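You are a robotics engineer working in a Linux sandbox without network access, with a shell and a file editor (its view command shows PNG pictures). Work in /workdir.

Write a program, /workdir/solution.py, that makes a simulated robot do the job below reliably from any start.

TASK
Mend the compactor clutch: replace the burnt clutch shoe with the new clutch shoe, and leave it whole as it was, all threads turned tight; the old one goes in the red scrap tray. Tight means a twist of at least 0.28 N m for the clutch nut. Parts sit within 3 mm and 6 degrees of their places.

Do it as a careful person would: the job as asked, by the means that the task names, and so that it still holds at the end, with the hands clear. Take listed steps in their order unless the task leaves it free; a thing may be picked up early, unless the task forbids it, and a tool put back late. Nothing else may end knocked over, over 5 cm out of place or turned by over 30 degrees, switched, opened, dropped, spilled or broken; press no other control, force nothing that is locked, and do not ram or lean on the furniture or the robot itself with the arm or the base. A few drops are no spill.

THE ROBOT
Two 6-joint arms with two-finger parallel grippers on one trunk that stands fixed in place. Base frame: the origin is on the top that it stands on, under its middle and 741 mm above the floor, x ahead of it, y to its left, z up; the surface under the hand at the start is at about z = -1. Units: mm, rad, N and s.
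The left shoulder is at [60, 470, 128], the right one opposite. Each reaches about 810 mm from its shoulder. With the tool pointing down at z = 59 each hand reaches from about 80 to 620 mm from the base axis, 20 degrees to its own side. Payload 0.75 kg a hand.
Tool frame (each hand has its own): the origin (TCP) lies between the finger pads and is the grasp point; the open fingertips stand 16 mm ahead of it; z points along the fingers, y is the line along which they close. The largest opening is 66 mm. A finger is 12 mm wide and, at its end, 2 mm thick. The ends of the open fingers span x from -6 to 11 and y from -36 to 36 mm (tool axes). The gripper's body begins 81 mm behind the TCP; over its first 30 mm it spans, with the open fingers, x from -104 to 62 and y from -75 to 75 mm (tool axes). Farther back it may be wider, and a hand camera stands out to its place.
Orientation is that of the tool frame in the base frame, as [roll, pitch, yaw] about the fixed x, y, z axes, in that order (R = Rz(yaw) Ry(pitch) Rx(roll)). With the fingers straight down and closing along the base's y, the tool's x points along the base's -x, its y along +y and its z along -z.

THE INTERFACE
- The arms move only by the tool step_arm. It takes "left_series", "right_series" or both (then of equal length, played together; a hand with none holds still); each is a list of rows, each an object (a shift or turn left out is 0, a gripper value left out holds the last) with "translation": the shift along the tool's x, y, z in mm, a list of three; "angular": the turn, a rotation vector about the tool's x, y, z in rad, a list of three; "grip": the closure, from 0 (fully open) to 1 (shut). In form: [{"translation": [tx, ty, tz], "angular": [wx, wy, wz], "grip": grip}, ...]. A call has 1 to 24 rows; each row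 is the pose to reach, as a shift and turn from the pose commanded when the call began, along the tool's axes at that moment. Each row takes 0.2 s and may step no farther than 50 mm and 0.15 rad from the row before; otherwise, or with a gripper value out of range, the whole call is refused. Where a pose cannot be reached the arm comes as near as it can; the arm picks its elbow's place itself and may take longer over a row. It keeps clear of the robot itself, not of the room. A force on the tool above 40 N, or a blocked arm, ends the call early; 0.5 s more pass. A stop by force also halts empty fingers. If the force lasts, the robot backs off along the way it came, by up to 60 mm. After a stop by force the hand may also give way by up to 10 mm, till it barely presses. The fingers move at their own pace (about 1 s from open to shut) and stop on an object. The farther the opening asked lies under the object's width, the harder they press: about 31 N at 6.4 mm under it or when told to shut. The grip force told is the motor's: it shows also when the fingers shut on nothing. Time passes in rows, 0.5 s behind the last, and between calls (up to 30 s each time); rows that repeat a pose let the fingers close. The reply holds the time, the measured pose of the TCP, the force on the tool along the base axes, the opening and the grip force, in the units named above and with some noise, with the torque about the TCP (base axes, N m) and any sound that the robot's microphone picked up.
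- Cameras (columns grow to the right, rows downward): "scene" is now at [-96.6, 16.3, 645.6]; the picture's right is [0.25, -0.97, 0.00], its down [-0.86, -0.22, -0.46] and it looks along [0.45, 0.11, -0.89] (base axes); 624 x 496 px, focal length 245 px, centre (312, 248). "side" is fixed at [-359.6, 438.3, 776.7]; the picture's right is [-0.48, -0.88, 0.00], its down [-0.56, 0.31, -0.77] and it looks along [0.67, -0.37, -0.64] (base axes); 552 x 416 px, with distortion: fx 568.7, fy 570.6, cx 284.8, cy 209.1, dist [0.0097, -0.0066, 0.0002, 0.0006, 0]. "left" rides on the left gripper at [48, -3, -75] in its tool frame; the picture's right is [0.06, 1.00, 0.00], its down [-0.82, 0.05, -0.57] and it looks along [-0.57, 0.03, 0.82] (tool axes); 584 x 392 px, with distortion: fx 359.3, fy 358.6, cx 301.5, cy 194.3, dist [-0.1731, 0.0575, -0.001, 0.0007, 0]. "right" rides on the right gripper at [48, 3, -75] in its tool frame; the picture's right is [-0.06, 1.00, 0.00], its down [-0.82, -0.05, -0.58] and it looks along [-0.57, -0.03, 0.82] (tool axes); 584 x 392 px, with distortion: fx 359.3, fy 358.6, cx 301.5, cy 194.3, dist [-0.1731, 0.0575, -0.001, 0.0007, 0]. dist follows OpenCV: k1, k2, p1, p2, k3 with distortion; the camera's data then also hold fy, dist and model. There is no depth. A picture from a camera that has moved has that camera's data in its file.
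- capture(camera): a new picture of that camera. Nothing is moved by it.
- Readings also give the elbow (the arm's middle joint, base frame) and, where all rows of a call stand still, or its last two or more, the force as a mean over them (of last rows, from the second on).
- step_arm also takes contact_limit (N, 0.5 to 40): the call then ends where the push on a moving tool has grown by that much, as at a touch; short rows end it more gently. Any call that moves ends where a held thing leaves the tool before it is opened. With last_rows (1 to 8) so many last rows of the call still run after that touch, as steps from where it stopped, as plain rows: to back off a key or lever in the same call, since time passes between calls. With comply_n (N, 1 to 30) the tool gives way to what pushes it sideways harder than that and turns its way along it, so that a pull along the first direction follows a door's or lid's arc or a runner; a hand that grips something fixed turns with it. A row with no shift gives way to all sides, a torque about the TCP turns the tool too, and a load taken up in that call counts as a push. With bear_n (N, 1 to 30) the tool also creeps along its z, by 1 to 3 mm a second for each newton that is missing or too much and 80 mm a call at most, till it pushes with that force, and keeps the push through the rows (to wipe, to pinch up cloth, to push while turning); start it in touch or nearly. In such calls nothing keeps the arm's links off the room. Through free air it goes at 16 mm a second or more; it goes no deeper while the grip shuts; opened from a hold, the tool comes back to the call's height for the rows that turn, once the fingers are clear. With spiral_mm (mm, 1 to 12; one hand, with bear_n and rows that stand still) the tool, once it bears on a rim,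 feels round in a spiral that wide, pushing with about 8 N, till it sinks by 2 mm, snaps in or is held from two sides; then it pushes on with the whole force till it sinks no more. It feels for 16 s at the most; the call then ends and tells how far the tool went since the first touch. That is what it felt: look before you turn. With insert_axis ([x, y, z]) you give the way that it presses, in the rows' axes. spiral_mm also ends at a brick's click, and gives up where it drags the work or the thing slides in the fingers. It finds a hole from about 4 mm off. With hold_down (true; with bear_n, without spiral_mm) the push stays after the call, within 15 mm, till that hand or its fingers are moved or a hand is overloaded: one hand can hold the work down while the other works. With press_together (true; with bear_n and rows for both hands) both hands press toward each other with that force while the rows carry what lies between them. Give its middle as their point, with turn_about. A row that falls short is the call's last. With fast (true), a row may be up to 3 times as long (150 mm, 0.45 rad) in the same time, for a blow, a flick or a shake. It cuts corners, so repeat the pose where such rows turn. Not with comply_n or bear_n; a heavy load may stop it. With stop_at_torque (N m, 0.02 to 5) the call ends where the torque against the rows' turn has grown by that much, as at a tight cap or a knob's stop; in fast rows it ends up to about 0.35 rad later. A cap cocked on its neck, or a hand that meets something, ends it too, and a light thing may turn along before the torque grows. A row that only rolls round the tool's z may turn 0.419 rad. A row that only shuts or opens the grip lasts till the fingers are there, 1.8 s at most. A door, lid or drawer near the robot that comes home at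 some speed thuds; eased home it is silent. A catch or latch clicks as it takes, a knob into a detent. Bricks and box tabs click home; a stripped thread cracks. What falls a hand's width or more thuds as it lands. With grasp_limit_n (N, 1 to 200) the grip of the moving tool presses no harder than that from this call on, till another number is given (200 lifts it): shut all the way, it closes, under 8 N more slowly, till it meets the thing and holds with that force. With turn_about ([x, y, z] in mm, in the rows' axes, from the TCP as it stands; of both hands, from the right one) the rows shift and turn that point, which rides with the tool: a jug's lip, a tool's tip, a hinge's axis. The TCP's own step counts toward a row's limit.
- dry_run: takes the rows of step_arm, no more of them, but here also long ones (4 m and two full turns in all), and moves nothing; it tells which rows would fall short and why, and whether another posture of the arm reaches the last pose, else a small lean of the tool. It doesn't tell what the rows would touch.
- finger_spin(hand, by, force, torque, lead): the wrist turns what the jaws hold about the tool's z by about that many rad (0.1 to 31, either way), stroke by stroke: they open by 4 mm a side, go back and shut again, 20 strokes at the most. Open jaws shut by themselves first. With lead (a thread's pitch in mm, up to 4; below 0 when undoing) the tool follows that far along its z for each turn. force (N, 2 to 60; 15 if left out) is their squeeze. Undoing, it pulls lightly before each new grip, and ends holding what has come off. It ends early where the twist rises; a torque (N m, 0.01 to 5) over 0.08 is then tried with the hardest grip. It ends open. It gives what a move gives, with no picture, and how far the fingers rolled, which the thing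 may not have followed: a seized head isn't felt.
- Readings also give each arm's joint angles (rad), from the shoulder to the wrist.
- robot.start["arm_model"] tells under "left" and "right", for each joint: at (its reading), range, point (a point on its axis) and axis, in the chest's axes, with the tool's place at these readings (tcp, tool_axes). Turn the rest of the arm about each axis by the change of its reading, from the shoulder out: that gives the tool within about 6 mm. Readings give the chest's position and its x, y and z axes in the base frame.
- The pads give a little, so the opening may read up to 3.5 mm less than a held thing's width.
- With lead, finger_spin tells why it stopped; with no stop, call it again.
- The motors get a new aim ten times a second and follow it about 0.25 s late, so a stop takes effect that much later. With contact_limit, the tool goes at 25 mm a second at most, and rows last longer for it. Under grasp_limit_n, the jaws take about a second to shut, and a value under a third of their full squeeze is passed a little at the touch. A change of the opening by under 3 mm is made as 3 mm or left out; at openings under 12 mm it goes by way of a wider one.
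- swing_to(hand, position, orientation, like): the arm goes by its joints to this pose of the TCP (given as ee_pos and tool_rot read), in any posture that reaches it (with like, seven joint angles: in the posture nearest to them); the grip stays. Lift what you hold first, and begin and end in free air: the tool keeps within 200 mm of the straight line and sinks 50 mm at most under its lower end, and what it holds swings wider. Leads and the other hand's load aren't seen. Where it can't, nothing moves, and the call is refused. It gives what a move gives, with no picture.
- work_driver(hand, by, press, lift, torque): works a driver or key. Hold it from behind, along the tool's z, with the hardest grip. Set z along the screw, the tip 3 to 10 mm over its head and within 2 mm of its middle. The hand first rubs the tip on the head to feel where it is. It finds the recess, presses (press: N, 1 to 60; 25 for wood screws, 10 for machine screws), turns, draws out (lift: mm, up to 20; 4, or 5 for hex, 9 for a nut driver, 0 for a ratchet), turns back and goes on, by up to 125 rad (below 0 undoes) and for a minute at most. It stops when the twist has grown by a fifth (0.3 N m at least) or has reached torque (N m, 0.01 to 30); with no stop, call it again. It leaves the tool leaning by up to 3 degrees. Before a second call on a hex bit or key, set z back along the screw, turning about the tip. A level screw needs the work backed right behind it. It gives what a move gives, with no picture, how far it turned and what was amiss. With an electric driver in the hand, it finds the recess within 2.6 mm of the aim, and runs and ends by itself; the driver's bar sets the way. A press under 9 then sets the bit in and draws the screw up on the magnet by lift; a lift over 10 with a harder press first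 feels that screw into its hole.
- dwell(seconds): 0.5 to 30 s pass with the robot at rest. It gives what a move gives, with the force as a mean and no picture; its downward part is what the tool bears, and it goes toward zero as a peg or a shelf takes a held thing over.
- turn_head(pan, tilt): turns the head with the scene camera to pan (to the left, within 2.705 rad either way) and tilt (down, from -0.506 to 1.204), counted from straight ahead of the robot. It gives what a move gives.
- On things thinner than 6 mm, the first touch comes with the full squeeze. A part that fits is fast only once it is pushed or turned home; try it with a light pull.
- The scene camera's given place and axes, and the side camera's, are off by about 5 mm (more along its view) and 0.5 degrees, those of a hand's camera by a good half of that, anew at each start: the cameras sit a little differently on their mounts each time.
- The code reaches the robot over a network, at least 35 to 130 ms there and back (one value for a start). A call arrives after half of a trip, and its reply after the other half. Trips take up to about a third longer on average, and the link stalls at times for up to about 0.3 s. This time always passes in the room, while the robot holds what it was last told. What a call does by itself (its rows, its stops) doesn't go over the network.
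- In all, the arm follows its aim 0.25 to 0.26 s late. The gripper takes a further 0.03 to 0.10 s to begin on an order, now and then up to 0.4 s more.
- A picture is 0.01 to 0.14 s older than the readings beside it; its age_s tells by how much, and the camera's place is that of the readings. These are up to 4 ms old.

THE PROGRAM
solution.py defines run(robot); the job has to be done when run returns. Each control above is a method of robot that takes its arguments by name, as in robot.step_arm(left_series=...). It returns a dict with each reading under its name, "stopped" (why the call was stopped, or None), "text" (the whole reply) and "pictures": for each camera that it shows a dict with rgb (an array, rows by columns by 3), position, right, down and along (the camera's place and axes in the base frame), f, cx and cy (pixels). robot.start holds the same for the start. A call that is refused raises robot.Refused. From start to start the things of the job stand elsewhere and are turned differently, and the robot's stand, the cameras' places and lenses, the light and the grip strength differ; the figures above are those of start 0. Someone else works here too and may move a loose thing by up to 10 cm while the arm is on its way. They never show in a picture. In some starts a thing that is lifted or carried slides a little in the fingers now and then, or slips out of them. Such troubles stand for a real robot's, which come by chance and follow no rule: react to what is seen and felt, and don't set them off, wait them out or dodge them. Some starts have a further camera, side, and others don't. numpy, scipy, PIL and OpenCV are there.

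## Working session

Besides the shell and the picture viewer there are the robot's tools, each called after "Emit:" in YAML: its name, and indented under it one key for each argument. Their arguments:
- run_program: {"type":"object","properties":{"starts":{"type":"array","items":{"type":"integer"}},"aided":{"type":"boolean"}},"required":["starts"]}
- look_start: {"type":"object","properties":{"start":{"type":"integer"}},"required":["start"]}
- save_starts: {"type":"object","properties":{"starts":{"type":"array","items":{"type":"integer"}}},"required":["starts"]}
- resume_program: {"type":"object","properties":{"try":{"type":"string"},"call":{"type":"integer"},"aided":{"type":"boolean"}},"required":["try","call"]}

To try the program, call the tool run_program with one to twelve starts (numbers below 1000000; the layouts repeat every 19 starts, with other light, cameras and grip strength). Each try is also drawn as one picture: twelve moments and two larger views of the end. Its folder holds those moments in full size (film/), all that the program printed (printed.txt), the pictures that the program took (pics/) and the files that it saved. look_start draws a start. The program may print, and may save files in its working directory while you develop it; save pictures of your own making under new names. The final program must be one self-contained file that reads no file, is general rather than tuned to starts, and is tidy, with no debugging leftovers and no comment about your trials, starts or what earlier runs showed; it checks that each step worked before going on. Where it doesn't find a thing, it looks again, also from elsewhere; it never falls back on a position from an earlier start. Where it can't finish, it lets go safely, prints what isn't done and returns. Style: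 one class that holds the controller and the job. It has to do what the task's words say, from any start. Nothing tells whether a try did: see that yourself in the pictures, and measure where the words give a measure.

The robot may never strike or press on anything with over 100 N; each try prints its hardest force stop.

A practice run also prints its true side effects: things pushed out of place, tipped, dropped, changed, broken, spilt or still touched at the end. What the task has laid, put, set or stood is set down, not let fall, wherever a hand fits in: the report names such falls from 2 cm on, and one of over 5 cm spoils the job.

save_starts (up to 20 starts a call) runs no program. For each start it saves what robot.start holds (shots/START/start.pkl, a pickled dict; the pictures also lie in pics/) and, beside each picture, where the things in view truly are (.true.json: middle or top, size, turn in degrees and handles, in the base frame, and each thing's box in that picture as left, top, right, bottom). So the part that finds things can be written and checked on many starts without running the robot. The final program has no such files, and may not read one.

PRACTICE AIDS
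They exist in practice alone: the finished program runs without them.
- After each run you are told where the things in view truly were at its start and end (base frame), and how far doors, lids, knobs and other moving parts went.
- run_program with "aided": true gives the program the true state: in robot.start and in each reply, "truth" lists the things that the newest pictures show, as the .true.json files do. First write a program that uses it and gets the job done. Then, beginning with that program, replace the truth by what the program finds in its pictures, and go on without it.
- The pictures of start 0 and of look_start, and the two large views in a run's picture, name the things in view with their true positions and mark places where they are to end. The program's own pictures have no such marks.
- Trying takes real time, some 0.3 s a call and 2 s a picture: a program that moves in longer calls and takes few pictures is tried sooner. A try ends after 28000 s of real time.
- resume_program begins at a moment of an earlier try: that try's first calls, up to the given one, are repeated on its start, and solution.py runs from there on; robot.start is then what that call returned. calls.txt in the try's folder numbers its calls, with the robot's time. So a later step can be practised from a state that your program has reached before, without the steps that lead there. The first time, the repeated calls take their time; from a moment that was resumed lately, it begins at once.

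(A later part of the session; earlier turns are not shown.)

```bash
cd /workdir; mkdir -p tools view; python3 -c "
import json,pickle,numpy as np
for s in range(19):
    d=pickle.load(open(f'shots/{s}/start.pkl','rb'))
    T={}
    for c in d['pictures']:
        t=json.load(open(f'shots/{s}/pics/000_{c}.true.json'))
        for o in t['things']: T[o['name']]=o
    g=lambda n:(T[n]['centre'],T[n]['yaw'],T[n]['tilt']) if n in T else None
    print(s,len(d['pictures']),'drum',g('clutch drum'),'shoe',g('clutch shoe'),'nut',g('clutch nut')[0][2]-g('clutch drum')[0][2],'L',d['left_ee_pos'],'R',d['right_ee_pos'], d['head pan, tilt'], d['pictures']['scene']['position'])
"
python3 -c "
from PIL import Image
ims=[Image.open(f'shots/{s}/pics/000_scene.png') for s in range(12)]
W=Image.new('RGB',(624*3,496*2))
for i,m in enumerate(ims[:6]): W.paste(m,(624*(i%3),496*(i//3)))
W.save('view/a.png')
for i,m in enumerate(ims[6:]): W.paste(m,(624*(i%3),496*(i//3)))
W.save('view/b.png')
"
```

```text
0 4 drum ([315.0, 45.0, 78.0], -76.0, 0) shoe ([263.0, -234.0, 9.0], 38.0, 0) nut 44.0 L [312.4, 166.2, 280.3] R [280.9, -62.3, 279.5] [0.25, 1.091] [-96.6  16.3 645.6]
1 4 drum ([325.0, -87.0, 69.0], -75.0, 0) shoe ([252.0, 15.0, 0.0], -62.0, 0) nut 43.0 L [278.5, 76.0, 270.4] R [321.2, -145.2, 270.9] [0.023, 1.026] [-90.2   1.6 650. ]
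2 4 drum ([372.0, -115.0, 77.0], -80.0, 0) shoe ([421.0, 5.0, 8.0], -23.0, 0) nut 43.0 L [326.4, 135.2, 278.7] R [316.0, -156.3, 279.1] [0.216, 0.887] [-83.3  16.9 660.4]
3 4 drum ([336.0, -111.0, 78.0], -93.0, 0) shoe ([236.0, -73.0, 9.0], 154.0, 0) nut 45.0 L [281.0, 67.5, 279.5] R [255.7, -134.5, 305.5] [0.278, 1.094] [-97.4  17.9 645.3]
4 4 drum ([295.0, -30.0, 72.0], -103.0, 0) shoe ([10.0, -127.0, 3.0], -130.0, 0) nut 45.0 L [310.3, 170.5, 273.8] R [273.5, -91.6, 273.5] [0.119, 1.141] [-98.7   7.3 642.4]
5 4 drum ([361.0, -63.0, 78.0], -88.0, 0) shoe ([462.0, 39.0, 9.0], 75.0, 0) nut 45.0 L [271.1, 98.5, 278.8] R [325.6, -135.4, 279.7] [0.363, 0.969] [-91.2  26.2 654.1]
6 4 drum ([266.0, -21.0, 70.0], -78.0, 0) shoe ([210.0, -254.0, 1.0], -20.0, 0) nut 46.0 L [332.3, 119.8, 271.4] R [308.8, -170.9, 272.5] [0.101, 0.967] [-86.7   7.5 654.2]
7 4 drum ([251.0, -79.0, 72.0], -102.0, 0) shoe ([167.0, -228.0, 3.0], -109.0, 0) nut 46.0 L [287.1, 31.8, 273.4] R [303.0, -183.0, 316.2] [-0.086, 0.97] [-86.8  -6.3 653.9]
8 4 drum ([274.0, -63.0, 74.0], -104.0, 0) shoe ([52.0, -192.0, 5.0], 58.0, 0) nut 43.0 L [271.9, 99.2, 275.0] R [307.0, -174.4, 276.6] [-0.058, 1.049] [-91.9  -4.  648.3]
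9 4 drum ([242.0, -60.0, 69.0], -89.0, 0) shoe ([256.0, -199.0, 0.0], 50.0, 0) nut 45.0 L [279.8, 71.2, 269.9] R [313.1, -162.6, 292.7] [0.014, 0.962] [-85.9   1.  654.6]
10 4 drum ([270.0, -142.0, 78.0], -103.0, 0) shoe ([197.0, -382.0, 9.0], 133.0, 0) nut 43.0 L [299.9, 469.5, 322.9] R [296.2, -296.0, 328.8] [-0.283, 0.784] [-79.4 -23.3 668.6]
11 4 drum ([310.0, -66.0, 69.0], -89.0, 0) shoe ([354.0, -232.0, 0.0], 166.0, 0) nut 46.0 L [281.4, 64.8, 270.1] R [310.3, -168.2, 271.5] [0.042, 0.946] [-85.1   3.1 655.7]
12 4 drum ([267.0, -47.0, 73.0], -105.0, 0) shoe ([134.0, -227.0, 4.0], 48.0, 0) nut 43.0 L [276.3, 83.7, 274.2] R [311.5, -166.3, 274.9] [0.098, 0.96] [-86.2   7.3 654.8]
13 4 drum ([309.0, -154.0, 72.0], -92.0, 0) shoe ([98.0, -293.0, 3.0], -113.0, 0) nut 43.0 L [395.7, 471.6, 267.6] R [400.8, -419.0, 275.2] [-0.288, 1.023] [-92.9 -19.9 650.1]
14 4 drum ([252.0, 99.0, 73.0], -75.0, 0) shoe ([95.0, 37.0, 4.0], -110.0, 0) nut 43.0 L [380.6, 419.8, 275.7] R [300.2, -469.4, 323.6] [0.539, 1.201] [-111.    29.4  638.9]
15 4 drum ([337.0, -71.0, 78.0], -76.0, 0) shoe ([342.0, 54.0, 9.0], 109.0, 0) nut 46.0 L [314.4, 162.3, 280.2] R [274.6, -84.0, 279.3] [0.4, 0.897] [-88.3  30.4 659.5]
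16 4 drum ([309.0, 18.0, 77.0], -77.0, 0) shoe ([282.0, -289.0, 8.0], 174.0, 0) nut 45.0 L [326.8, 135.6, 278.5] R [323.4, -139.4, 278.0] [0.141, 0.812] [-78.2  11.7 666.4]
17 4 drum ([229.0, -188.0, 70.0], -103.0, 0) shoe ([8.0, -205.0, 1.0], -81.0, 0) nut 44.0 L [300.2, 469.1, 323.8] R [307.1, -444.9, 363.5] [-0.182, 1.201] [-103.7  -10.3  638.9]
18 4 drum ([252.0, 72.0, 74.0], -78.0, 0) shoe ([94.0, -22.0, 5.0], 29.0, 0) nut 46.0 L [341.1, 470.5, 277.5] R [300.4, -469.4, 324.1] [0.497, 1.175] [-108.1   28.1  640.3]
```

View /workdir/view/a.png

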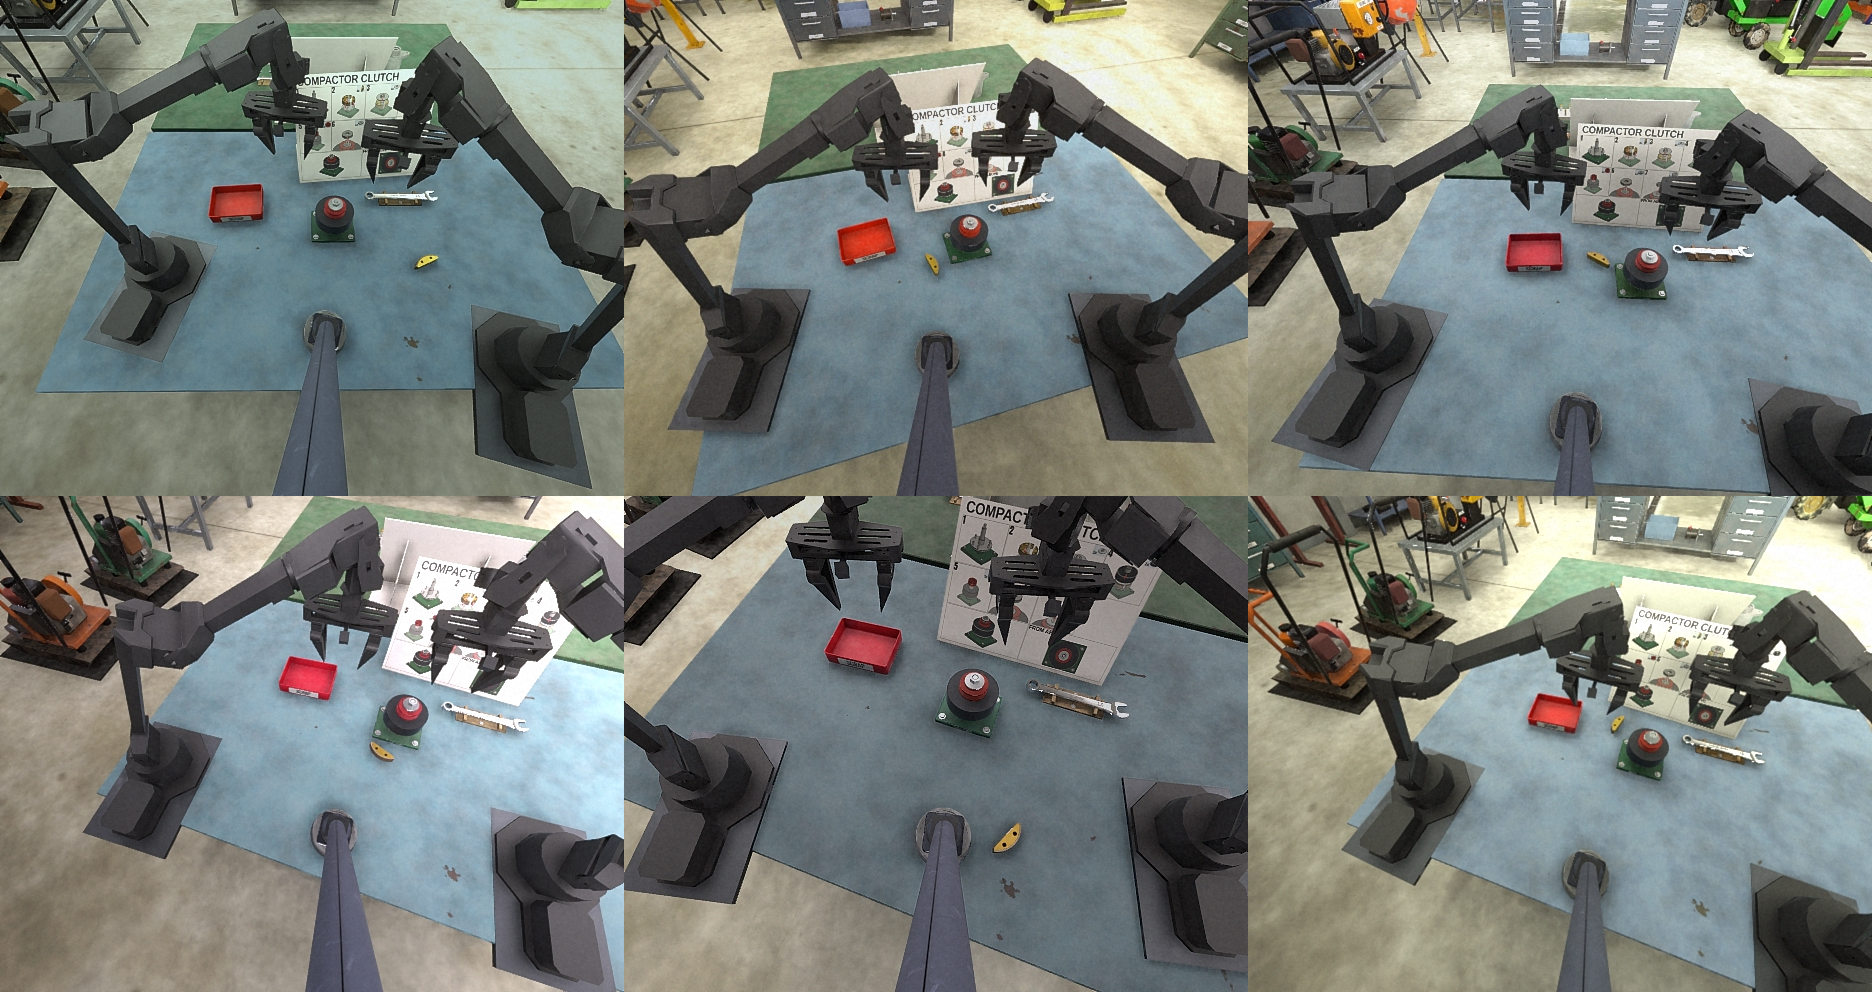

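```bash
cd /workdir; cat > solution.py <<'EOF'
import numpy as np
from scipy.spatial.transform import Rotation as Rot
def R_of(rpy): return Rot.from_euler('xyz', rpy).as_matrix()
DOWN=np.diag([-1.,1,-1])
def Rz(a): return Rot.from_rotvec([0,0,a]).as_matrix()
def Ry(a): return Rot.from_rotvec([0,a,0]).as_matrix()
class C:
    def __init__(s,robot):
        s.r=robot; s.last=robot.start
        s.cmd={h:(np.array(s.last[h+'_ee_pos']),R_of(s.last[h+'_tool_rot'])) for h in('left','right')}
    def move(s,h,p,R,grip=None,step=30,**k):
        p0,R0=s.cmd[h]; p=np.array(p,float)
        d=R0.T@(p-p0); w=Rot.from_matrix(R0.T@R).as_rotvec()
        n=int(max(1,np.ceil(np.linalg.norm(d)/step),np.ceil(np.linalg.norm(w)/0.13)))
        rows=[{'translation':list(d*i/n),'angular':list(w*i/n)} for i in range(1,n+1)]
        if grip is not None:
            for r in rows: r['grip']=grip
        s.last=s.r.step_arm(**{h+'_series':rows},**k)
        s.cmd[h]=(p,R)
        print('move',h,p,'->',s.last[h+'_ee_pos'],s.last[h+'_tool_rot'],s.last['stopped'],list(s.last['pictures']))
def run(robot):
    c=C(robot)
    print([m for m in dir(robot) if not m.startswith('_')])
    c.move('right',[250,-300,280],DOWN)
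    print(c.last['text'])
    Y=Rz(np.radians(18))
    c.move('left',[400,-20,280],Y@Ry(-0.35)@DOWN,grip=1)
    r=robot.capture(camera='left'); print(r['text'])
    c.move('left',[450,50,260],Y@Ry(-0.35)@DOWN)
    robot.capture(camera='left')
    c.move('left',[450,-70,260],Y@Ry(-0.35)@DOWN,grip=0)
    robot.capture(camera='left')
    c.move('left',[440,-70,200],Y@Ry(-0.35)@DOWN)
    robot.capture(camera='left')
    c.move('left',[410,50,200],Y@Ry(-0.35)@DOWN)
    robot.capture(camera='left')
    c.move('left',[290,45,200],DOWN)
    robot.capture(camera='left')
    c.move('left',[315,45,160],DOWN)
    robot.capture(camera='left')
    c.move('left',[250,45,160],DOWN)
    robot.capture(camera='left')
    c.move('left',[250,350,280],DOWN)
    robot.turn_head(pan=0.0,tilt=0.8)
    robot.capture(camera='scene')
    robot.capture(camera='side')
    c.move('right',[240,-234,90],DOWN)
    robot.capture(camera='right')
    c.move('right',[420,-150,120],DOWN)
    robot.capture(camera='right')
EOF
```

```text
(no output)
```

Emit:
run_program:
  starts: [0]
  aided: true

```text
start 0: the program ran to its end; ended at 22 s after 25 calls; force stops 0; side effects: none; picture: runs/003_start0/film.png
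truly, at the start (base frame, mm): clutch shoe middle [263.0, -234.0, 9.0], turned 38.0 degrees; clutch drum middle [315.0, 45.0, 78.0], turned -76.0 degrees; belt sheave middle [315.0, 45.0, 96.0], turned -76.0 degrees; cup washer middle [315.0, 45.0, 112.0], turned -76.0 degrees; clutch nut middle [315.0, 45.0, 122.0], turned 52.0 degrees; red scrap tray top [319.0, 356.0, 3.0], turned -72.0 degrees; scrap tray middle [319.0, 356.0, 17.0], turned -72.0 degrees; spanner middle [473.0, -147.0, 18.0], turned -75.0 degrees; leaflet middle [620.0, 23.0, 132.0], turned -70.0 degrees
truly, at the end (base frame, mm): clutch shoe middle [263.0, -234.0, 9.0], turned 38.0 degrees; clutch drum middle [315.0, 45.0, 78.0], turned -76.0 degrees; belt sheave middle [315.0, 45.0, 96.0], turned -76.0 degrees; cup washer middle [315.0, 45.0, 112.0], turned -76.0 degrees; clutch nut middle [315.0, 45.0, 122.0], turned 52.0 degrees; red scrap tray top [319.0, 356.0, 3.0], turned -72.0 degrees; spanner middle [473.0, -147.0, 18.0], turned -75.0 degrees; leaflet middle [620.0, 23.0, 132.0], turned -70.0 degrees; scrap tray middle [319.0, 356.0, 17.0], turned -72.0 degrees
['Refused', 'start']
move right [ 250. -300.  280.] -> [250.7, -298.1, 280.3] [3.138, 0.002, 3.14] None []
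time: 2.2
left_ee_pos: [311.9, 166.7, 280.4]
left_tool_rot: [3.124, -0.014, 3.14]
left_contact_force: [-1.5, 2.1, -1.6]
left_torque: [-0.05, 0.03, -0.02]
left_finger_gap: 65.9
left_gripper_force: 0.0
left_joint angles: [0.878, 0.159, 0.0, 1.194, 0.0, 1.813, 0.876]
left_elbow: [128.2, 388.0, 415.0]
right_ee_pos: [250.7, -298.1, 280.3]
right_tool_rot: [3.138, 0.002, 3.14]
right_contact_force: [1.4, 1.3, 0.6]
right_torque: [0.0, 0.0, -0.07]
right_finger_gap: 65.9
right_gripper_force: 0.1
right_joint angles: [0.731, -0.328, 0.0, 1.735, 0.002, 1.731, 0.733]
right_elbow: [30.1, -497.1, 431.1]
right joints allow a turn about the tool's z of: [2.269, -3.665]
chest position: [-0.1, 0.1, 127.8]
chest axes: [[1.0, 0.0, 0.0], [0.0, 1.0, 0.0], [0.0, 0.0, 1.0]]
head pan, tilt: [0.25, 1.091]
move left [400. -20. 280.] -> [360.6, 63.2, 282.4] [3.123, 0.187, -2.972] None []
taken
move left [450.  50. 260.] -> [416.3, 123.5, 241.0] [3.098, 0.175, -2.973] None []
move left [450. -70. 260.] -> [406.9, 73.4, 253.7] [3.119, 0.187, -2.974] None []
move left [440. -70. 200.] -> [390.5, 75.8, 182.9] [3.094, 0.178, -2.976] None []
move left [410.  50. 200.] -> [376.5, 194.4, 191.3] [3.114, 0.183, -2.97] None []
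move left [290.  45. 200.] -> [261.1, 208.9, 212.6] [-3.112, -0.152, 3.01] None []
move left [315.  45. 160.] -> [274.3, 204.7, 175.0] [-3.103, -0.152, 3.0] None []
move left [250.  45. 160.] -> [215.7, 214.2, 180.6] [-3.11, -0.157, 3.0] None []
move left [250. 350. 280.] -> [269.8, 517.1, 286.0] [-3.089, -0.162, 2.999] None []
move right [ 240. -234.   90.] -> [241.3, -233.5, 96.1] [3.126, 0.005, 3.141] None []
move right [ 420. -150.  120.] -> [415.4, -150.4, 120.4] [3.138, -0.007, 3.138] None []
```

```bash
cd /workdir/runs/003_start0; ls . pics film; cat calls.txt; cat pics/*left.json | head -c 1500
```

```text
.:
calls.txt
film
film.png
pics
printed.txt
solution.py

film:
00_0s.png
01_0s.png
02_5s.png
03_5s.png
04_11s.png
05_11s.png
06_17s.png
07_17s.png
08_18s.png
09_18s.png
10_22s.png
11_22s.png

pics:
000_left.json
000_left.png
000_right.json
000_right.png
000_scene.json
000_scene.png
000_side.json
000_side.png
003_left.json
003_left.png
006_left.json
006_left.png
008_left.json
008_left.png
010_left.json
010_left.png
012_left.json
012_left.png
015_left.json
015_left.png
017_left.json
017_left.png
019_left.json
019_left.png
023_scene.json
023_scene.png
024_side.json
024_side.png
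026_right.json
026_right.png
028_right.json
028_right.png
1 2.2 s step_arm
2 3.7 s step_arm
3 3.8 s capture
4 5.1 s step_arm
5 5.2 s capture
6 6.3 s step_arm
7 6.4 s capture
8 7.7 s step_arm
9 7.8 s capture
10 9.4 s step_arm
11 9.6 s capture
12 11.2 s step_arm
13 11.3 s capture
14 12.3 s step_arm
15 12.4 s capture
16 13.6 s step_arm
17 13.8 s capture
18 16.6 s step_arm
19 17.9 s turn_head
20 18.0 s capture
21 18.1 s capture
22 20.1 s step_arm
23 20.2 s capture
24 22.2 s step_arm
25 22.4 s capture
{"position": [266.9, 163.0, 355.0], "right": [-0.056, 0.9983, 0.015], "down": [0.8244, 0.0379, 0.5648], "along": [0.5634, 0.0439, -0.825], "f": 359.3, "cx": 301.5, "cy": 194.3, "fy": 358.6, "dist": [-0.1731, 0.0575, -0.001, 0.0007, 0], "model": "radial", "age_s": 0.032}{"position": [302.8, 49.5, 347.6], "right": [-0.2283, 0.9736, 0.0025], "down": [0.677, 0.1569, 0.719], "along": [0.6997, 0.1658, -0.6949], "f": 359.3, "cx": 301.5, "cy": 194.3, "fy": 358.6, "dist": [-0.1731, 0.0575, -0.001, 0.0007, 0], "model": "radial", "age_s": 0.024}{"position": [359.5, 108.4, 306.7], "right": [-0.2307, 0.9727, 0.0276], "down": [0.6902, 0.1435, 0.7093], "along": [0.686, 0.1827, -0.7044], "f": 359.3, "cx": 301.5, "cy": 194.3, "fy": 358.6, "dist": [-0.1731, 0.0575, -0.001, 0.0007, 0], "model": "radial", "age_s": 0.027}{"position": [349.6, 59.6, 319.7], "right": [-0.2269, 0.9739, 0.0028], "down": [0.6768, 0.1556, 0.7196], "along": [0.7004, 0.1651, -0.6945], "f": 359.3, "cx": 301.5, "cy": 194.3, "fy": 358.6, "dist": [-0.1731, 0.0575, -0.001, 0.0007, 0], "model": "radial", "age_s": 0.024}{"position": [333.1, 61.0, 245.9], "right": [-0.2296, 0.9725, 0.0407], "down": [0.6914, 0.1335, 0.71], "along": [0.685, 0.1911, -0.703], "f": 359.3, "cx": 301.5, "cy": 194.3, "fy": 358.6, "dist": [-0.1731, 0.0575, -0.001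, 0.0007, 0], "model": "radial", "age_s": 0.038}{"position": [319.0, 180.5, 255.4], "right": [-0.2291, 0.9733, 0.0152], "down": [0.6837, 0.1499, 0.7142], "along": [0.6928, 0.1741, -0.6997], "f": 3
```

View /workdir/runs/003_start0/film.png

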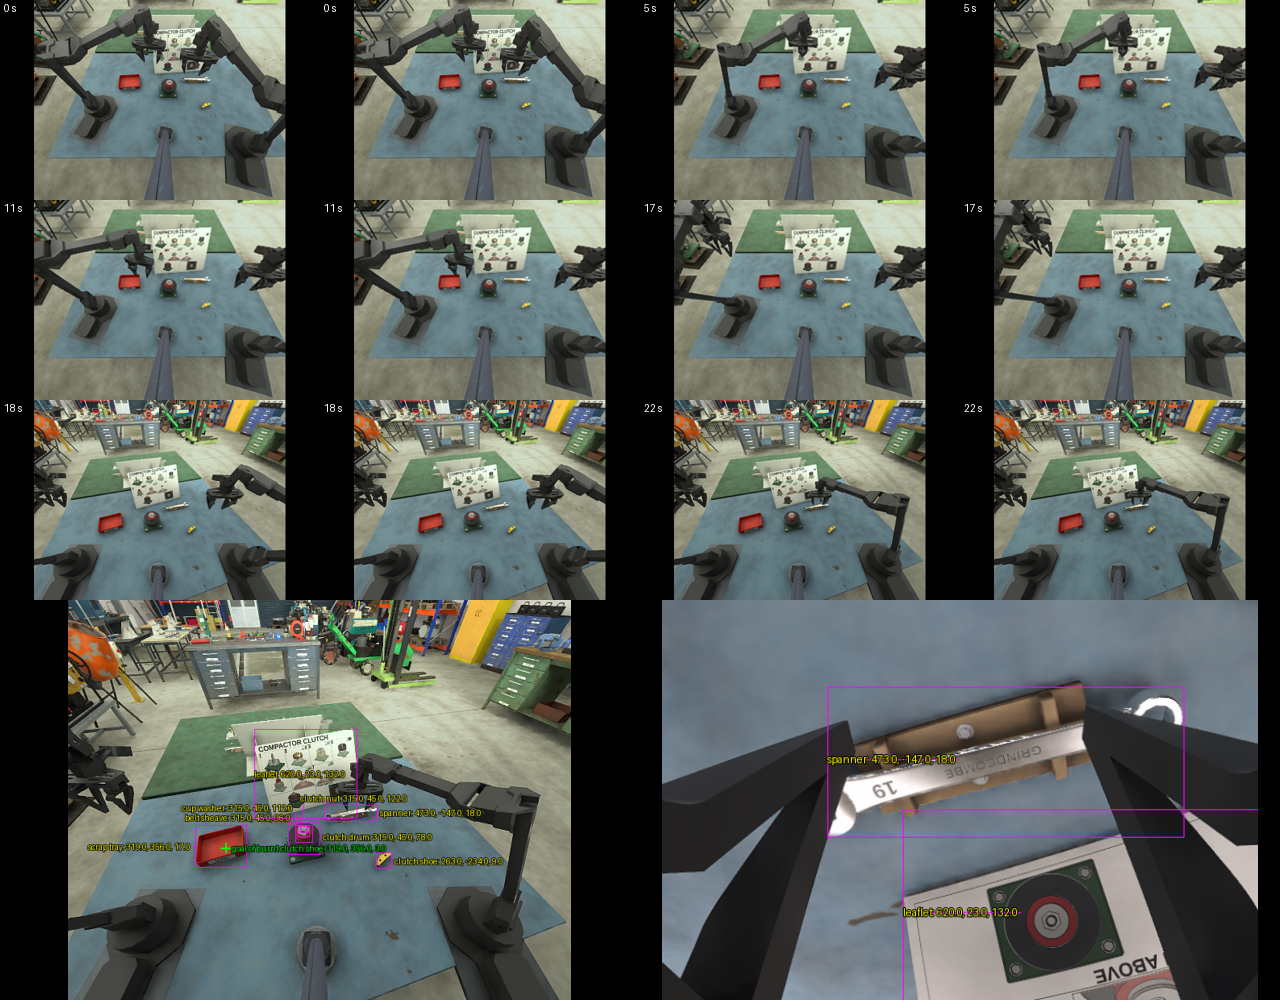

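```bash
cd /workdir; cat > tools/mont.py <<'EOF'
import sys
from PIL import Image
# usage: mont.py out cols rot scale files...
out,cols,rot,sc=sys.argv[1],int(sys.argv[2]),int(sys.argv[3]),float(sys.argv[4])
ims=[Image.open(f).convert('RGB').rotate(rot) for f in sys.argv[5:]]
ims=[m.resize((int(m.width*sc),int(m.height*sc)),Image.LANCZOS) for m in ims]
w=max(m.width for m in ims);h=max(m.height for m in ims)
W=Image.new('RGB',(w*cols,h*((len(ims)+cols-1)//cols)))
for i,m in enumerate(ims): W.paste(m,(w*(i%cols),h*(i//cols)))
W.save(out)
EOF
P=runs/003_start0/pics; python3 tools/mont.py view/a.png 2 180 1.4 $P/003_left.png $P/006_left.png $P/008_left.png $P/010_left.png
```

```text
(no output)
```

View /workdir/view/a.png

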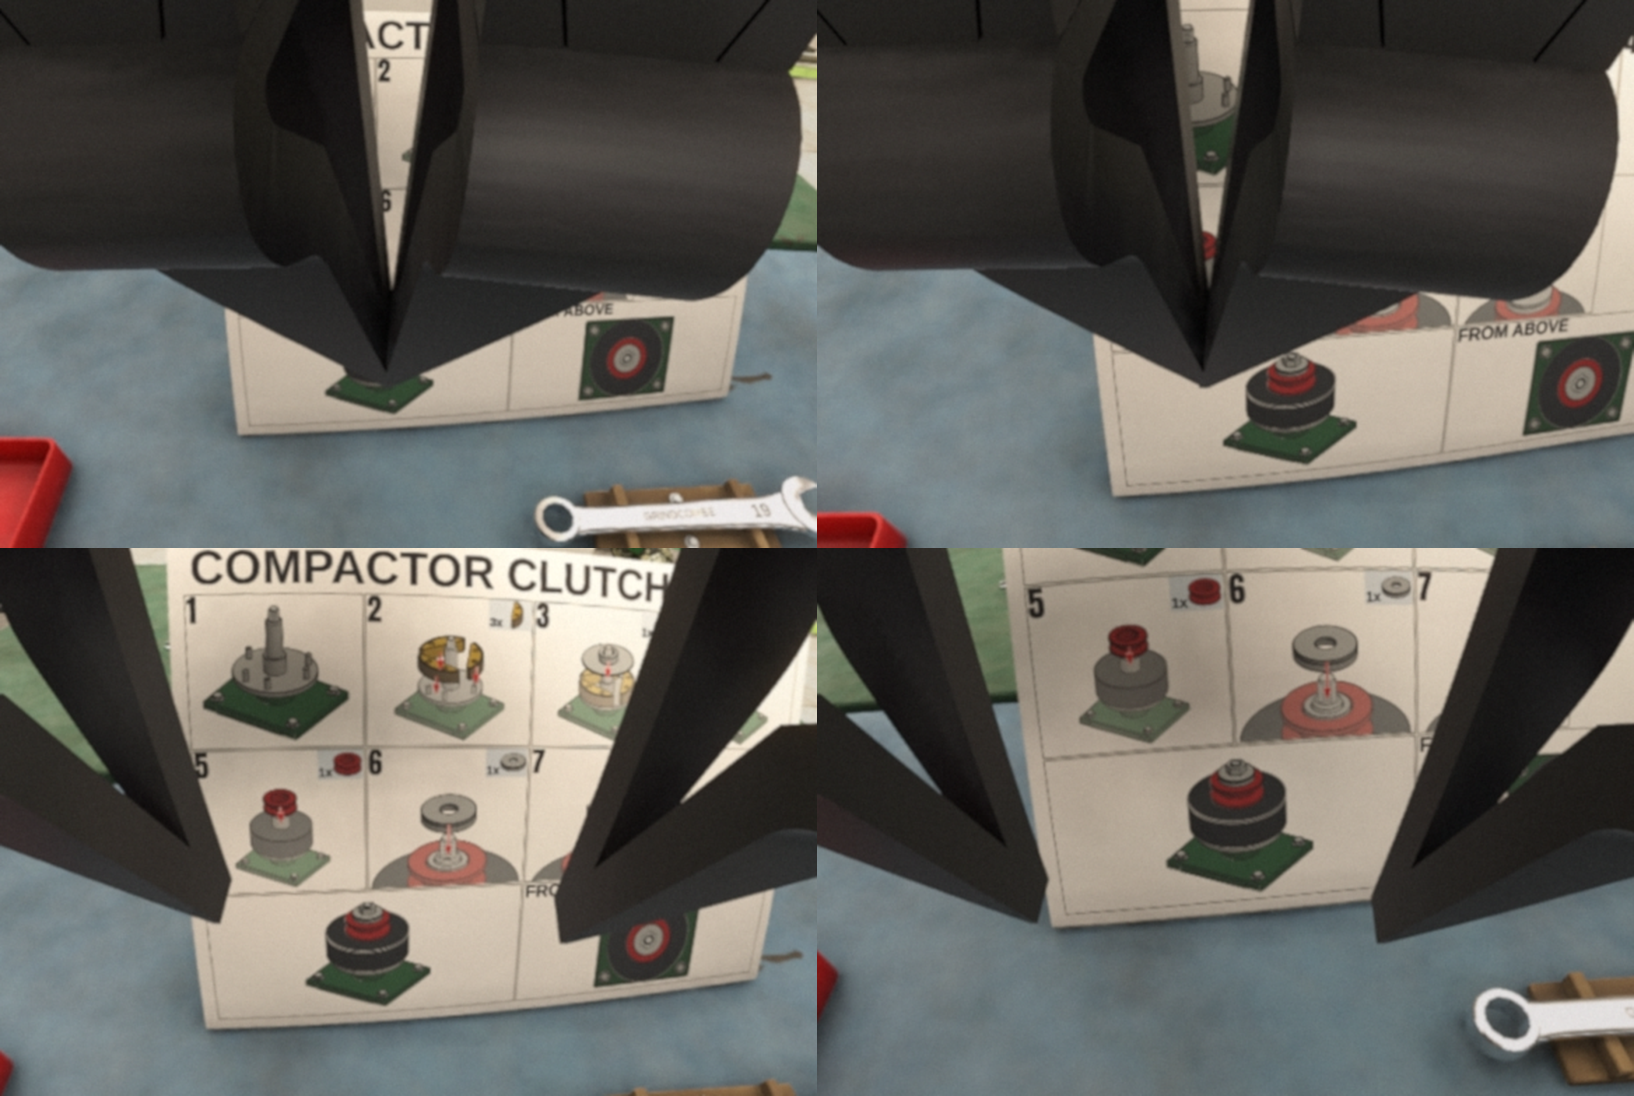

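```bash
cd /workdir
cat > tools/kin.py <<'EOF'
import numpy as np, pickle
from scipy.spatial.transform import Rotation as Rot
class Arm:
    def __init__(s,m,chest):
        s.q0=np.array(m['at']);s.rng=np.array(m['range']);s.pt=np.array(m['point'])+chest;s.ax=np.array(m['axis'])
        s.tcp=np.array(m['tcp'])+chest; s.R=np.array(m['tool_axes']).T
    def fk(s,q):
        R=np.eye(3);t=np.zeros(3);P=[];A=[]
        for i in range(7):
            P.append(R@s.pt[i]+t);A.append(R@s.ax[i])
            if np.linalg.norm(s.ax[i])<.5: continue
            Ri=Rot.from_rotvec(s.ax[i]/np.linalg.norm(s.ax[i])*(q[i]-s.q0[i])).as_matrix()
            t=R@(s.pt[i]-Ri@s.pt[i])+t;R=R@Ri
        return R@s.tcp+t,R@s.R,np.array(P),np.array(A)
if __name__=='__main__':
    np.set_printoptions(precision=3,suppress=True)
    for st in (0,13):
        d=pickle.load(open(f'shots/{st}/start.pkl','rb'))
        for h in('left','right'):
            a=Arm(d['arm_model'][h],np.array(d['chest position']))
            p,R,P,A=a.fk(np.zeros(7));print(h,p,'\n',R,'\n',np.c_[P,A]);print(a.rng.T)
EOF
python3 tools/kin.py
```

```text
left [119.42  470.092 927.74 ] 
 [[ 1.     0.001 -0.001]
 [-0.001  1.     0.   ]
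 [ 0.001 -0.     1.   ]] 
 [[ 59.9   470.1    79.8     0.      0.     -1.   ]
 [ 59.9   470.1   127.8     0.      1.      0.   ]
 [ 59.9   470.1   127.8     0.      0.      0.   ]
 [119.426 470.085 427.817   0.      1.      0.   ]
 [119.378 470.123 627.801   0.     -0.     -1.   ]
 [119.377 470.118 727.899   0.      1.     -0.   ]
 [119.457 470.151 832.723   0.     -0.     -1.   ]]
[[-3.054 -1.815  0.     0.035 -3.054 -1.833 -3.054]
 [ 3.054  1.222  0.     3.107  3.054  2.199  3.054]]
right [ 119.211 -469.93   927.555] 
 [[ 1.    -0.001 -0.001]
 [ 0.001  1.     0.   ]
 [ 0.001 -0.     1.   ]] 
 [[  59.9   -469.9     79.8      0.       0.       1.   ]
 [  59.9   -469.9    127.8     -0.       1.       0.   ]
 [  59.9   -469.9    127.8      0.       0.       0.   ]
 [ 119.375 -469.903  427.834   -0.       1.      -0.   ]
 [ 119.398 -469.852  627.854   -0.      -0.       1.   ]
 [ 119.386 -469.919  727.804   -0.       1.       0.   ]
 [ 119.267 -469.924  832.53    -0.       0.       1.   ]]
[[-3.054 -1.815  0.     0.035 -3.054 -1.833 -3.054]
 [ 3.054  1.222  0.     3.107  3.054  2.199  3.054]]
left [119.496 469.953 927.825] 
 [[ 1.     0.001 -0.001]
 [-0.001  1.     0.   ]
 [ 0.001 -0.     1.   ]] 
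 [[ 60.1   469.9    80.      0.      0.     -1.   ]
 [ 60.1   469.9   128.      0.      1.      0.   ]
 [ 60.1   469.9   128.      0.      0.      0.   ]
 [119.576 469.85  428.059   0.      1.     -0.   ]
 [119.555 469.879 628.144   0.     -0.     -1.   ]
 [119.583 469.893 728.081   0.      1.     -0.   ]
 [119.535 469.877 832.804   0.     -0.     -1.   ]]
[[-3.054 -1.815  0.     0.035 -3.054 -1.833 -3.054]
 [ 3.054  1.222  0.     3.107  3.054  2.199  3.054]]
right [ 119.605 -470.036  927.805] 
 [[ 1.    -0.001 -0.001]
 [ 0.001  1.     0.   ]
 [ 0.001 -0.     1.   ]] 
 [[  60.1   -470.1     80.       0.       0.       1.   ]
 [  60.1   -470.1    128.      -0.       1.       0.   ]
 [  60.1   -470.1    128.       0.       0.       0.   ]
 [ 119.669 -470.13   428.08    -0.       1.       0.   ]
 [ 119.757 -470.129  628.086    0.       0.       1.   ]
 [ 119.696 -470.072  728.063   -0.       1.      -0.   ]
 [ 119.752 -470.078  832.787    0.       0.       1.   ]]
[[-3.054 -1.815  0.     0.035 -3.054 -1.833 -3.054]
 [ 3.054  1.222  0.     3.107  3.054  2.199  3.054]]
```

```bash
cd /workdir; cat > tools/base0.py <<'EOF'
import numpy as np, pickle
from scipy.spatial.transform import Rotation as Rot
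np.set_printoptions(precision=2,suppress=True,linewidth=160)
def R_of(rpy): return Rot.from_euler('xyz', rpy).as_matrix()
DOWN=np.diag([-1.,1,-1])
def Rz(a): return Rot.from_rotvec([0,0,a]).as_matrix()
def Ry(a): return Rot.from_rotvec([0,a,0]).as_matrix()
def Rx(a): return Rot.from_rotvec([a,0,0]).as_matrix()
def rv(R): return Rot.from_matrix(R).as_rotvec()
STD=('time','left_','right_','left joints','right joints','chest','head')
class C:
    def __init__(s,robot):
        s.r=robot; s.last=robot.start; s.log=[]
        s.cmd={h:s.pose(h) for h in('left','right')}
        s.truth={o['name']:o for o in robot.start.get('truth',[])} if isinstance(robot.start.get('truth',[]),list) else {}
    def pose(s,h): return np.array(s.last[h+'_ee_pos']),R_of(s.last[h+'_tool_rot'])
    def note(s,h,tag,r):
        s.last=r
        ex=[l for l in r['text'].split('\n') if not l.startswith(STD)]
        p,R=s.pose(h)
        print(f"{r['time']:.1f}",tag,h[0],'at',p,'err',p-s.cmd[h][0],np.degrees(rv(R@s.cmd[h][1].T)),'F',r[h+'_contact_force'],'T',r[h+'_torque'],'gap',r[h+'_finger_gap'],r[h+'_gripper_force'],r['stopped'] or '',*ex)
    def move(s,h,p,R=None,grip=None,step=30,hold=0,**k):
        p0,R0=s.cmd[h]; p=np.array(p,float)
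        if R is None: R=R0
        d=R0.T@(p-p0); w=Rot.from_matrix(R0.T@R).as_rotvec()
        n=int(max(1,np.ceil(np.linalg.norm(d)/step),np.ceil(np.linalg.norm(w)/0.13)))
        n=min(n,24-hold)
        rows=[{'translation':list(d*min(i,n)/n),'angular':list(w*min(i,n)/n)} for i in range(1,n+1+hold)]
        if grip is not None:
            for r in rows: r['grip']=grip
        r=s.r.step_arm(**{h+'_series':rows},**k)
        s.cmd[h]=(p,R)
        s.note(h,'move',r)
        if r['stopped'] or 'short' in r['text']: s.cmd[h]=s.pose(h)
        return r
    def rel(s,h,d,**k): return s.move(h,s.cmd[h][0]+d,**k)
    def cap(s,cam,tag=''):
        r=s.r.capture(camera=cam)
        s.log.append(dict(cam=cam,tag=tag,pic=r['pictures'][cam],read={k:v for k,v in s.last.items() if k not in('pictures','text')},truth=r.get('truth')))
        return r['pictures'][cam]
    def save(s): pickle.dump(s.log,open('log.pkl','wb'))
EOF
cat > tools/e1.py <<'EOF'
def run(robot):
    c=C(robot)
    print(robot.start['truth'] if len(str(robot.start['truth']))<300 else str(robot.start['truth'])[:300])
    h='right'
    c.move('left',[250,350,280],DOWN)
    Y=Rz(np.radians(13))
    for p in ([450,-170,260],[450,-230,250],[460,-110,250],[470,-60,260]):
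        c.move(h,p,Y@Ry(-0.45)@DOWN); c.cap(h,'leaflet')
    cx,cy=325,-87
    c.move(h,[cx,cy,220],DOWN); c.cap(h)
    for yaw in (0,0.8,1.6,2.4):
        for off,z in ((0,150),(-40,150),(-70,130)):
            c.move(h,np.array([cx,cy,z])+Rz(yaw)@[off,0,0],Rz(yaw)@DOWN); c.cap(h)
        c.rel(h,[0,0,40])
    c.move(h,[cx,cy,170],Rz(1.0)@DOWN)
    for ax in range(3):
        for sg in (1,-1):
            for i in range(8):
                d=np.zeros(3); d[ax]=sg*1.0
                c.rel(h,d)
    c.save()
EOF
cat tools/base0.py tools/e1.py > solution.py
```

```text
(no output)
```

Emit:
run_program:
  starts: [1]
  aided: true

```text
start 1: the program ran to its end; ended at 69 s after 88 calls; force stops 0; side effects: none; picture: runs/004_start1/film.png
truly, at the start (base frame, mm): clutch shoe middle [252.0, 15.0, 0.0], turned -62.0 degrees; clutch drum middle [325.0, -87.0, 69.0], turned -75.0 degrees; belt sheave middle [325.0, -87.0, 87.0], turned -75.0 degrees; cup washer middle [325.0, -87.0, 103.0], turned -75.0 degrees; clutch nut middle [325.0, -87.0, 112.0], turned -75.0 degrees; red scrap tray top [325.0, 224.0, -6.0], turned -71.0 degrees; scrap tray middle [325.0, 224.0, 8.0], turned -71.0 degrees; leaflet middle [591.0, -103.0, 123.0], turned -77.0 degrees; spanner middle [485.0, -277.0, 9.0], turned -75.0 degrees
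truly, at the end (base frame, mm): clutch shoe middle [252.0, 15.0, 0.0], turned -62.0 degrees; clutch drum middle [325.0, -87.0, 69.0], turned -75.0 degrees; belt sheave middle [325.0, -87.0, 87.0], turned -75.0 degrees; cup washer middle [325.0, -87.0, 103.0], turned -75.0 degrees; clutch nut middle [325.0, -87.0, 112.0], turned -75.0 degrees; red scrap tray top [325.0, 224.0, -6.0], turned -71.0 degrees; leaflet middle [591.0, -103.0, 123.0], turned -77.0 degrees; spanner middle [485.0, -277.0, 9.0], turned -75.0 degrees; scrap tray middle [325.0, 224.0, 8.0], turned -71.0 degrees
5.5 move r at [326.7 -83.3 167.6] err [ 1.7  1.7 -2.4] [-0.19  0.02  0.21] F [1.3, 1.7, 0.1] T [-0.04, 0.02, -0.01] gap 65.9 0.0 
56.2 move r at [326.1 -83.6 166.5] err [ 1.1  2.4 -3.5] [-0.39  0.14  0.21] F [1.7, 1.9, 0.2] T [-0.02, 0.03, -0.01] gap 65.9 0.0 
57.0 move r at [325.5 -84.5 164.3] err [ 0.5  2.5 -5.7] [-0.63  0.29  0.21] F [1.4, 2.8, 1.6] T [0.0, 0.0, 0.0] gap 65.9 0.1 
57.8 move r at [325.4 -84.7 164.5] err [ 0.4  2.3 -6.5] [-0.63  0.29  0.21] F [0.6, 1.8, 0.0] T [0.02, -0.04, -0.03] gap 65.9 0.0 
58.5 move r at [325.1 -85.3 165. ] err [ 0.1  1.7 -7. ] [-0.82  0.42  0.21] F [1.5, 2.0, -0.1] T [-0.01, -0.03, -0.04] gap 65.9 0.0 
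59.3 move r at [325.  -85.5 165.3] err [ 0.   1.5 -7.7] [-0.82  0.42  0.21] F [1.6, 2.5, -0.7] T [0.01, -0.04, 0.02] gap 65.9 0.0 
60.1 move r at [324.4 -86.8 165.3] err [-0.6  0.2 -8.7] [-1.    0.67  0.21] F [0.5, -0.1, -1.8] T [0.06, -0.02, 0.0] gap 65.9 0.0 
60.8 move r at [324.2 -87.2 165.4] err [-0.8 -0.2 -9.6] [-1.09  0.74  0.21] F [-0.7, 0.0, -1.2] T [0.01, -0.03, 0.02] gap 65.9 0.2 
61.6 move r at [324.2 -87.1 165.7] err [ -0.8  -0.1 -10.3] [-1.09  0.74  0.21] F [-0.4, 0.5, -1.3] T [0.05, -0.02, 0.0] gap 65.9 0.1 
62.4 move r at [324.2 -87.1 167.4] err [-0.8 -0.1 -9.6] [-1.09  0.74  0.21] F [0.0, 1.8, -1.0] T [0.02, -0.03, -0.03] gap 65.9 0.1 
63.1 move r at [323.9 -87.5 167.8] err [ -1.1  -0.5 -10.2] [-1.19  0.8   0.21] F [-0.5, 0.0, -1.8] T [0.01, -0.01, -0.01] gap 65.9 0.1 
63.9 move r at [324.1 -87.1 168.3] err [-0.9 -0.1 -8.7] [-1.09  0.74  0.21] F [-0.2, 0.1, -0.9] T [-0.02, 0.02, -0.04] gap 65.9 0.1 
64.7 move r at [324.2 -86.9 168.3] err [-0.8  0.1 -7.7] [-1.    0.68  0.21] F [-0.3, 1.3, -0.7] T [-0.02, 0.04, -0.03] gap 65.9 0.0 
65.6 move r at [324.7 -86.5 168.6] err [-0.3  0.5 -6.4] [-0.89  0.53  0.21] F [0.9, 0.8, -0.2] T [-0.01, 0.02, -0.02] gap 65.9 0.1 
66.4 move r at [324.7 -85.8 168.3] err [-0.3  1.2 -5.7] [-0.72  0.36  0.21] F [1.0, 2.6, -1.0] T [-0.03, 0.0, -0.02] gap 65.9 0.1 
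67.1 move r at [325.5 -85.1 168.4] err [ 0.5  1.9 -4.6] [-0.58  0.26  0.21] F [2.2, 2.1, 0.4] T [-0.02, 0.0, -0.05] gap 65.9 0.3 
67.9 move r at [325.4 -85.3 167.1] err [ 0.4  1.7 -4.9] [-0.58  0.26  0.21] F [1.6, 2.7, 0.2] T [-0.01, 0.05, -0.02] gap 65.9 0.2 
68.7 move r at [325.6 -85.  167.1] err [ 0.6  2.  -3.9] [-0.48  0.2   0.21] F [1.6, 2.9, 0.4] T [-0.04, -0.02, -0.06] gap 65.9 0.1 
69.4 move r at [325.2 -85.1 165.7] err [ 0.2  1.9 -4.3] [-0.58  0.26  0.21] F [1.3, 3.4, 0.5] T [-0.03, 0.03, -0.03] gap 65.9 0.0
```

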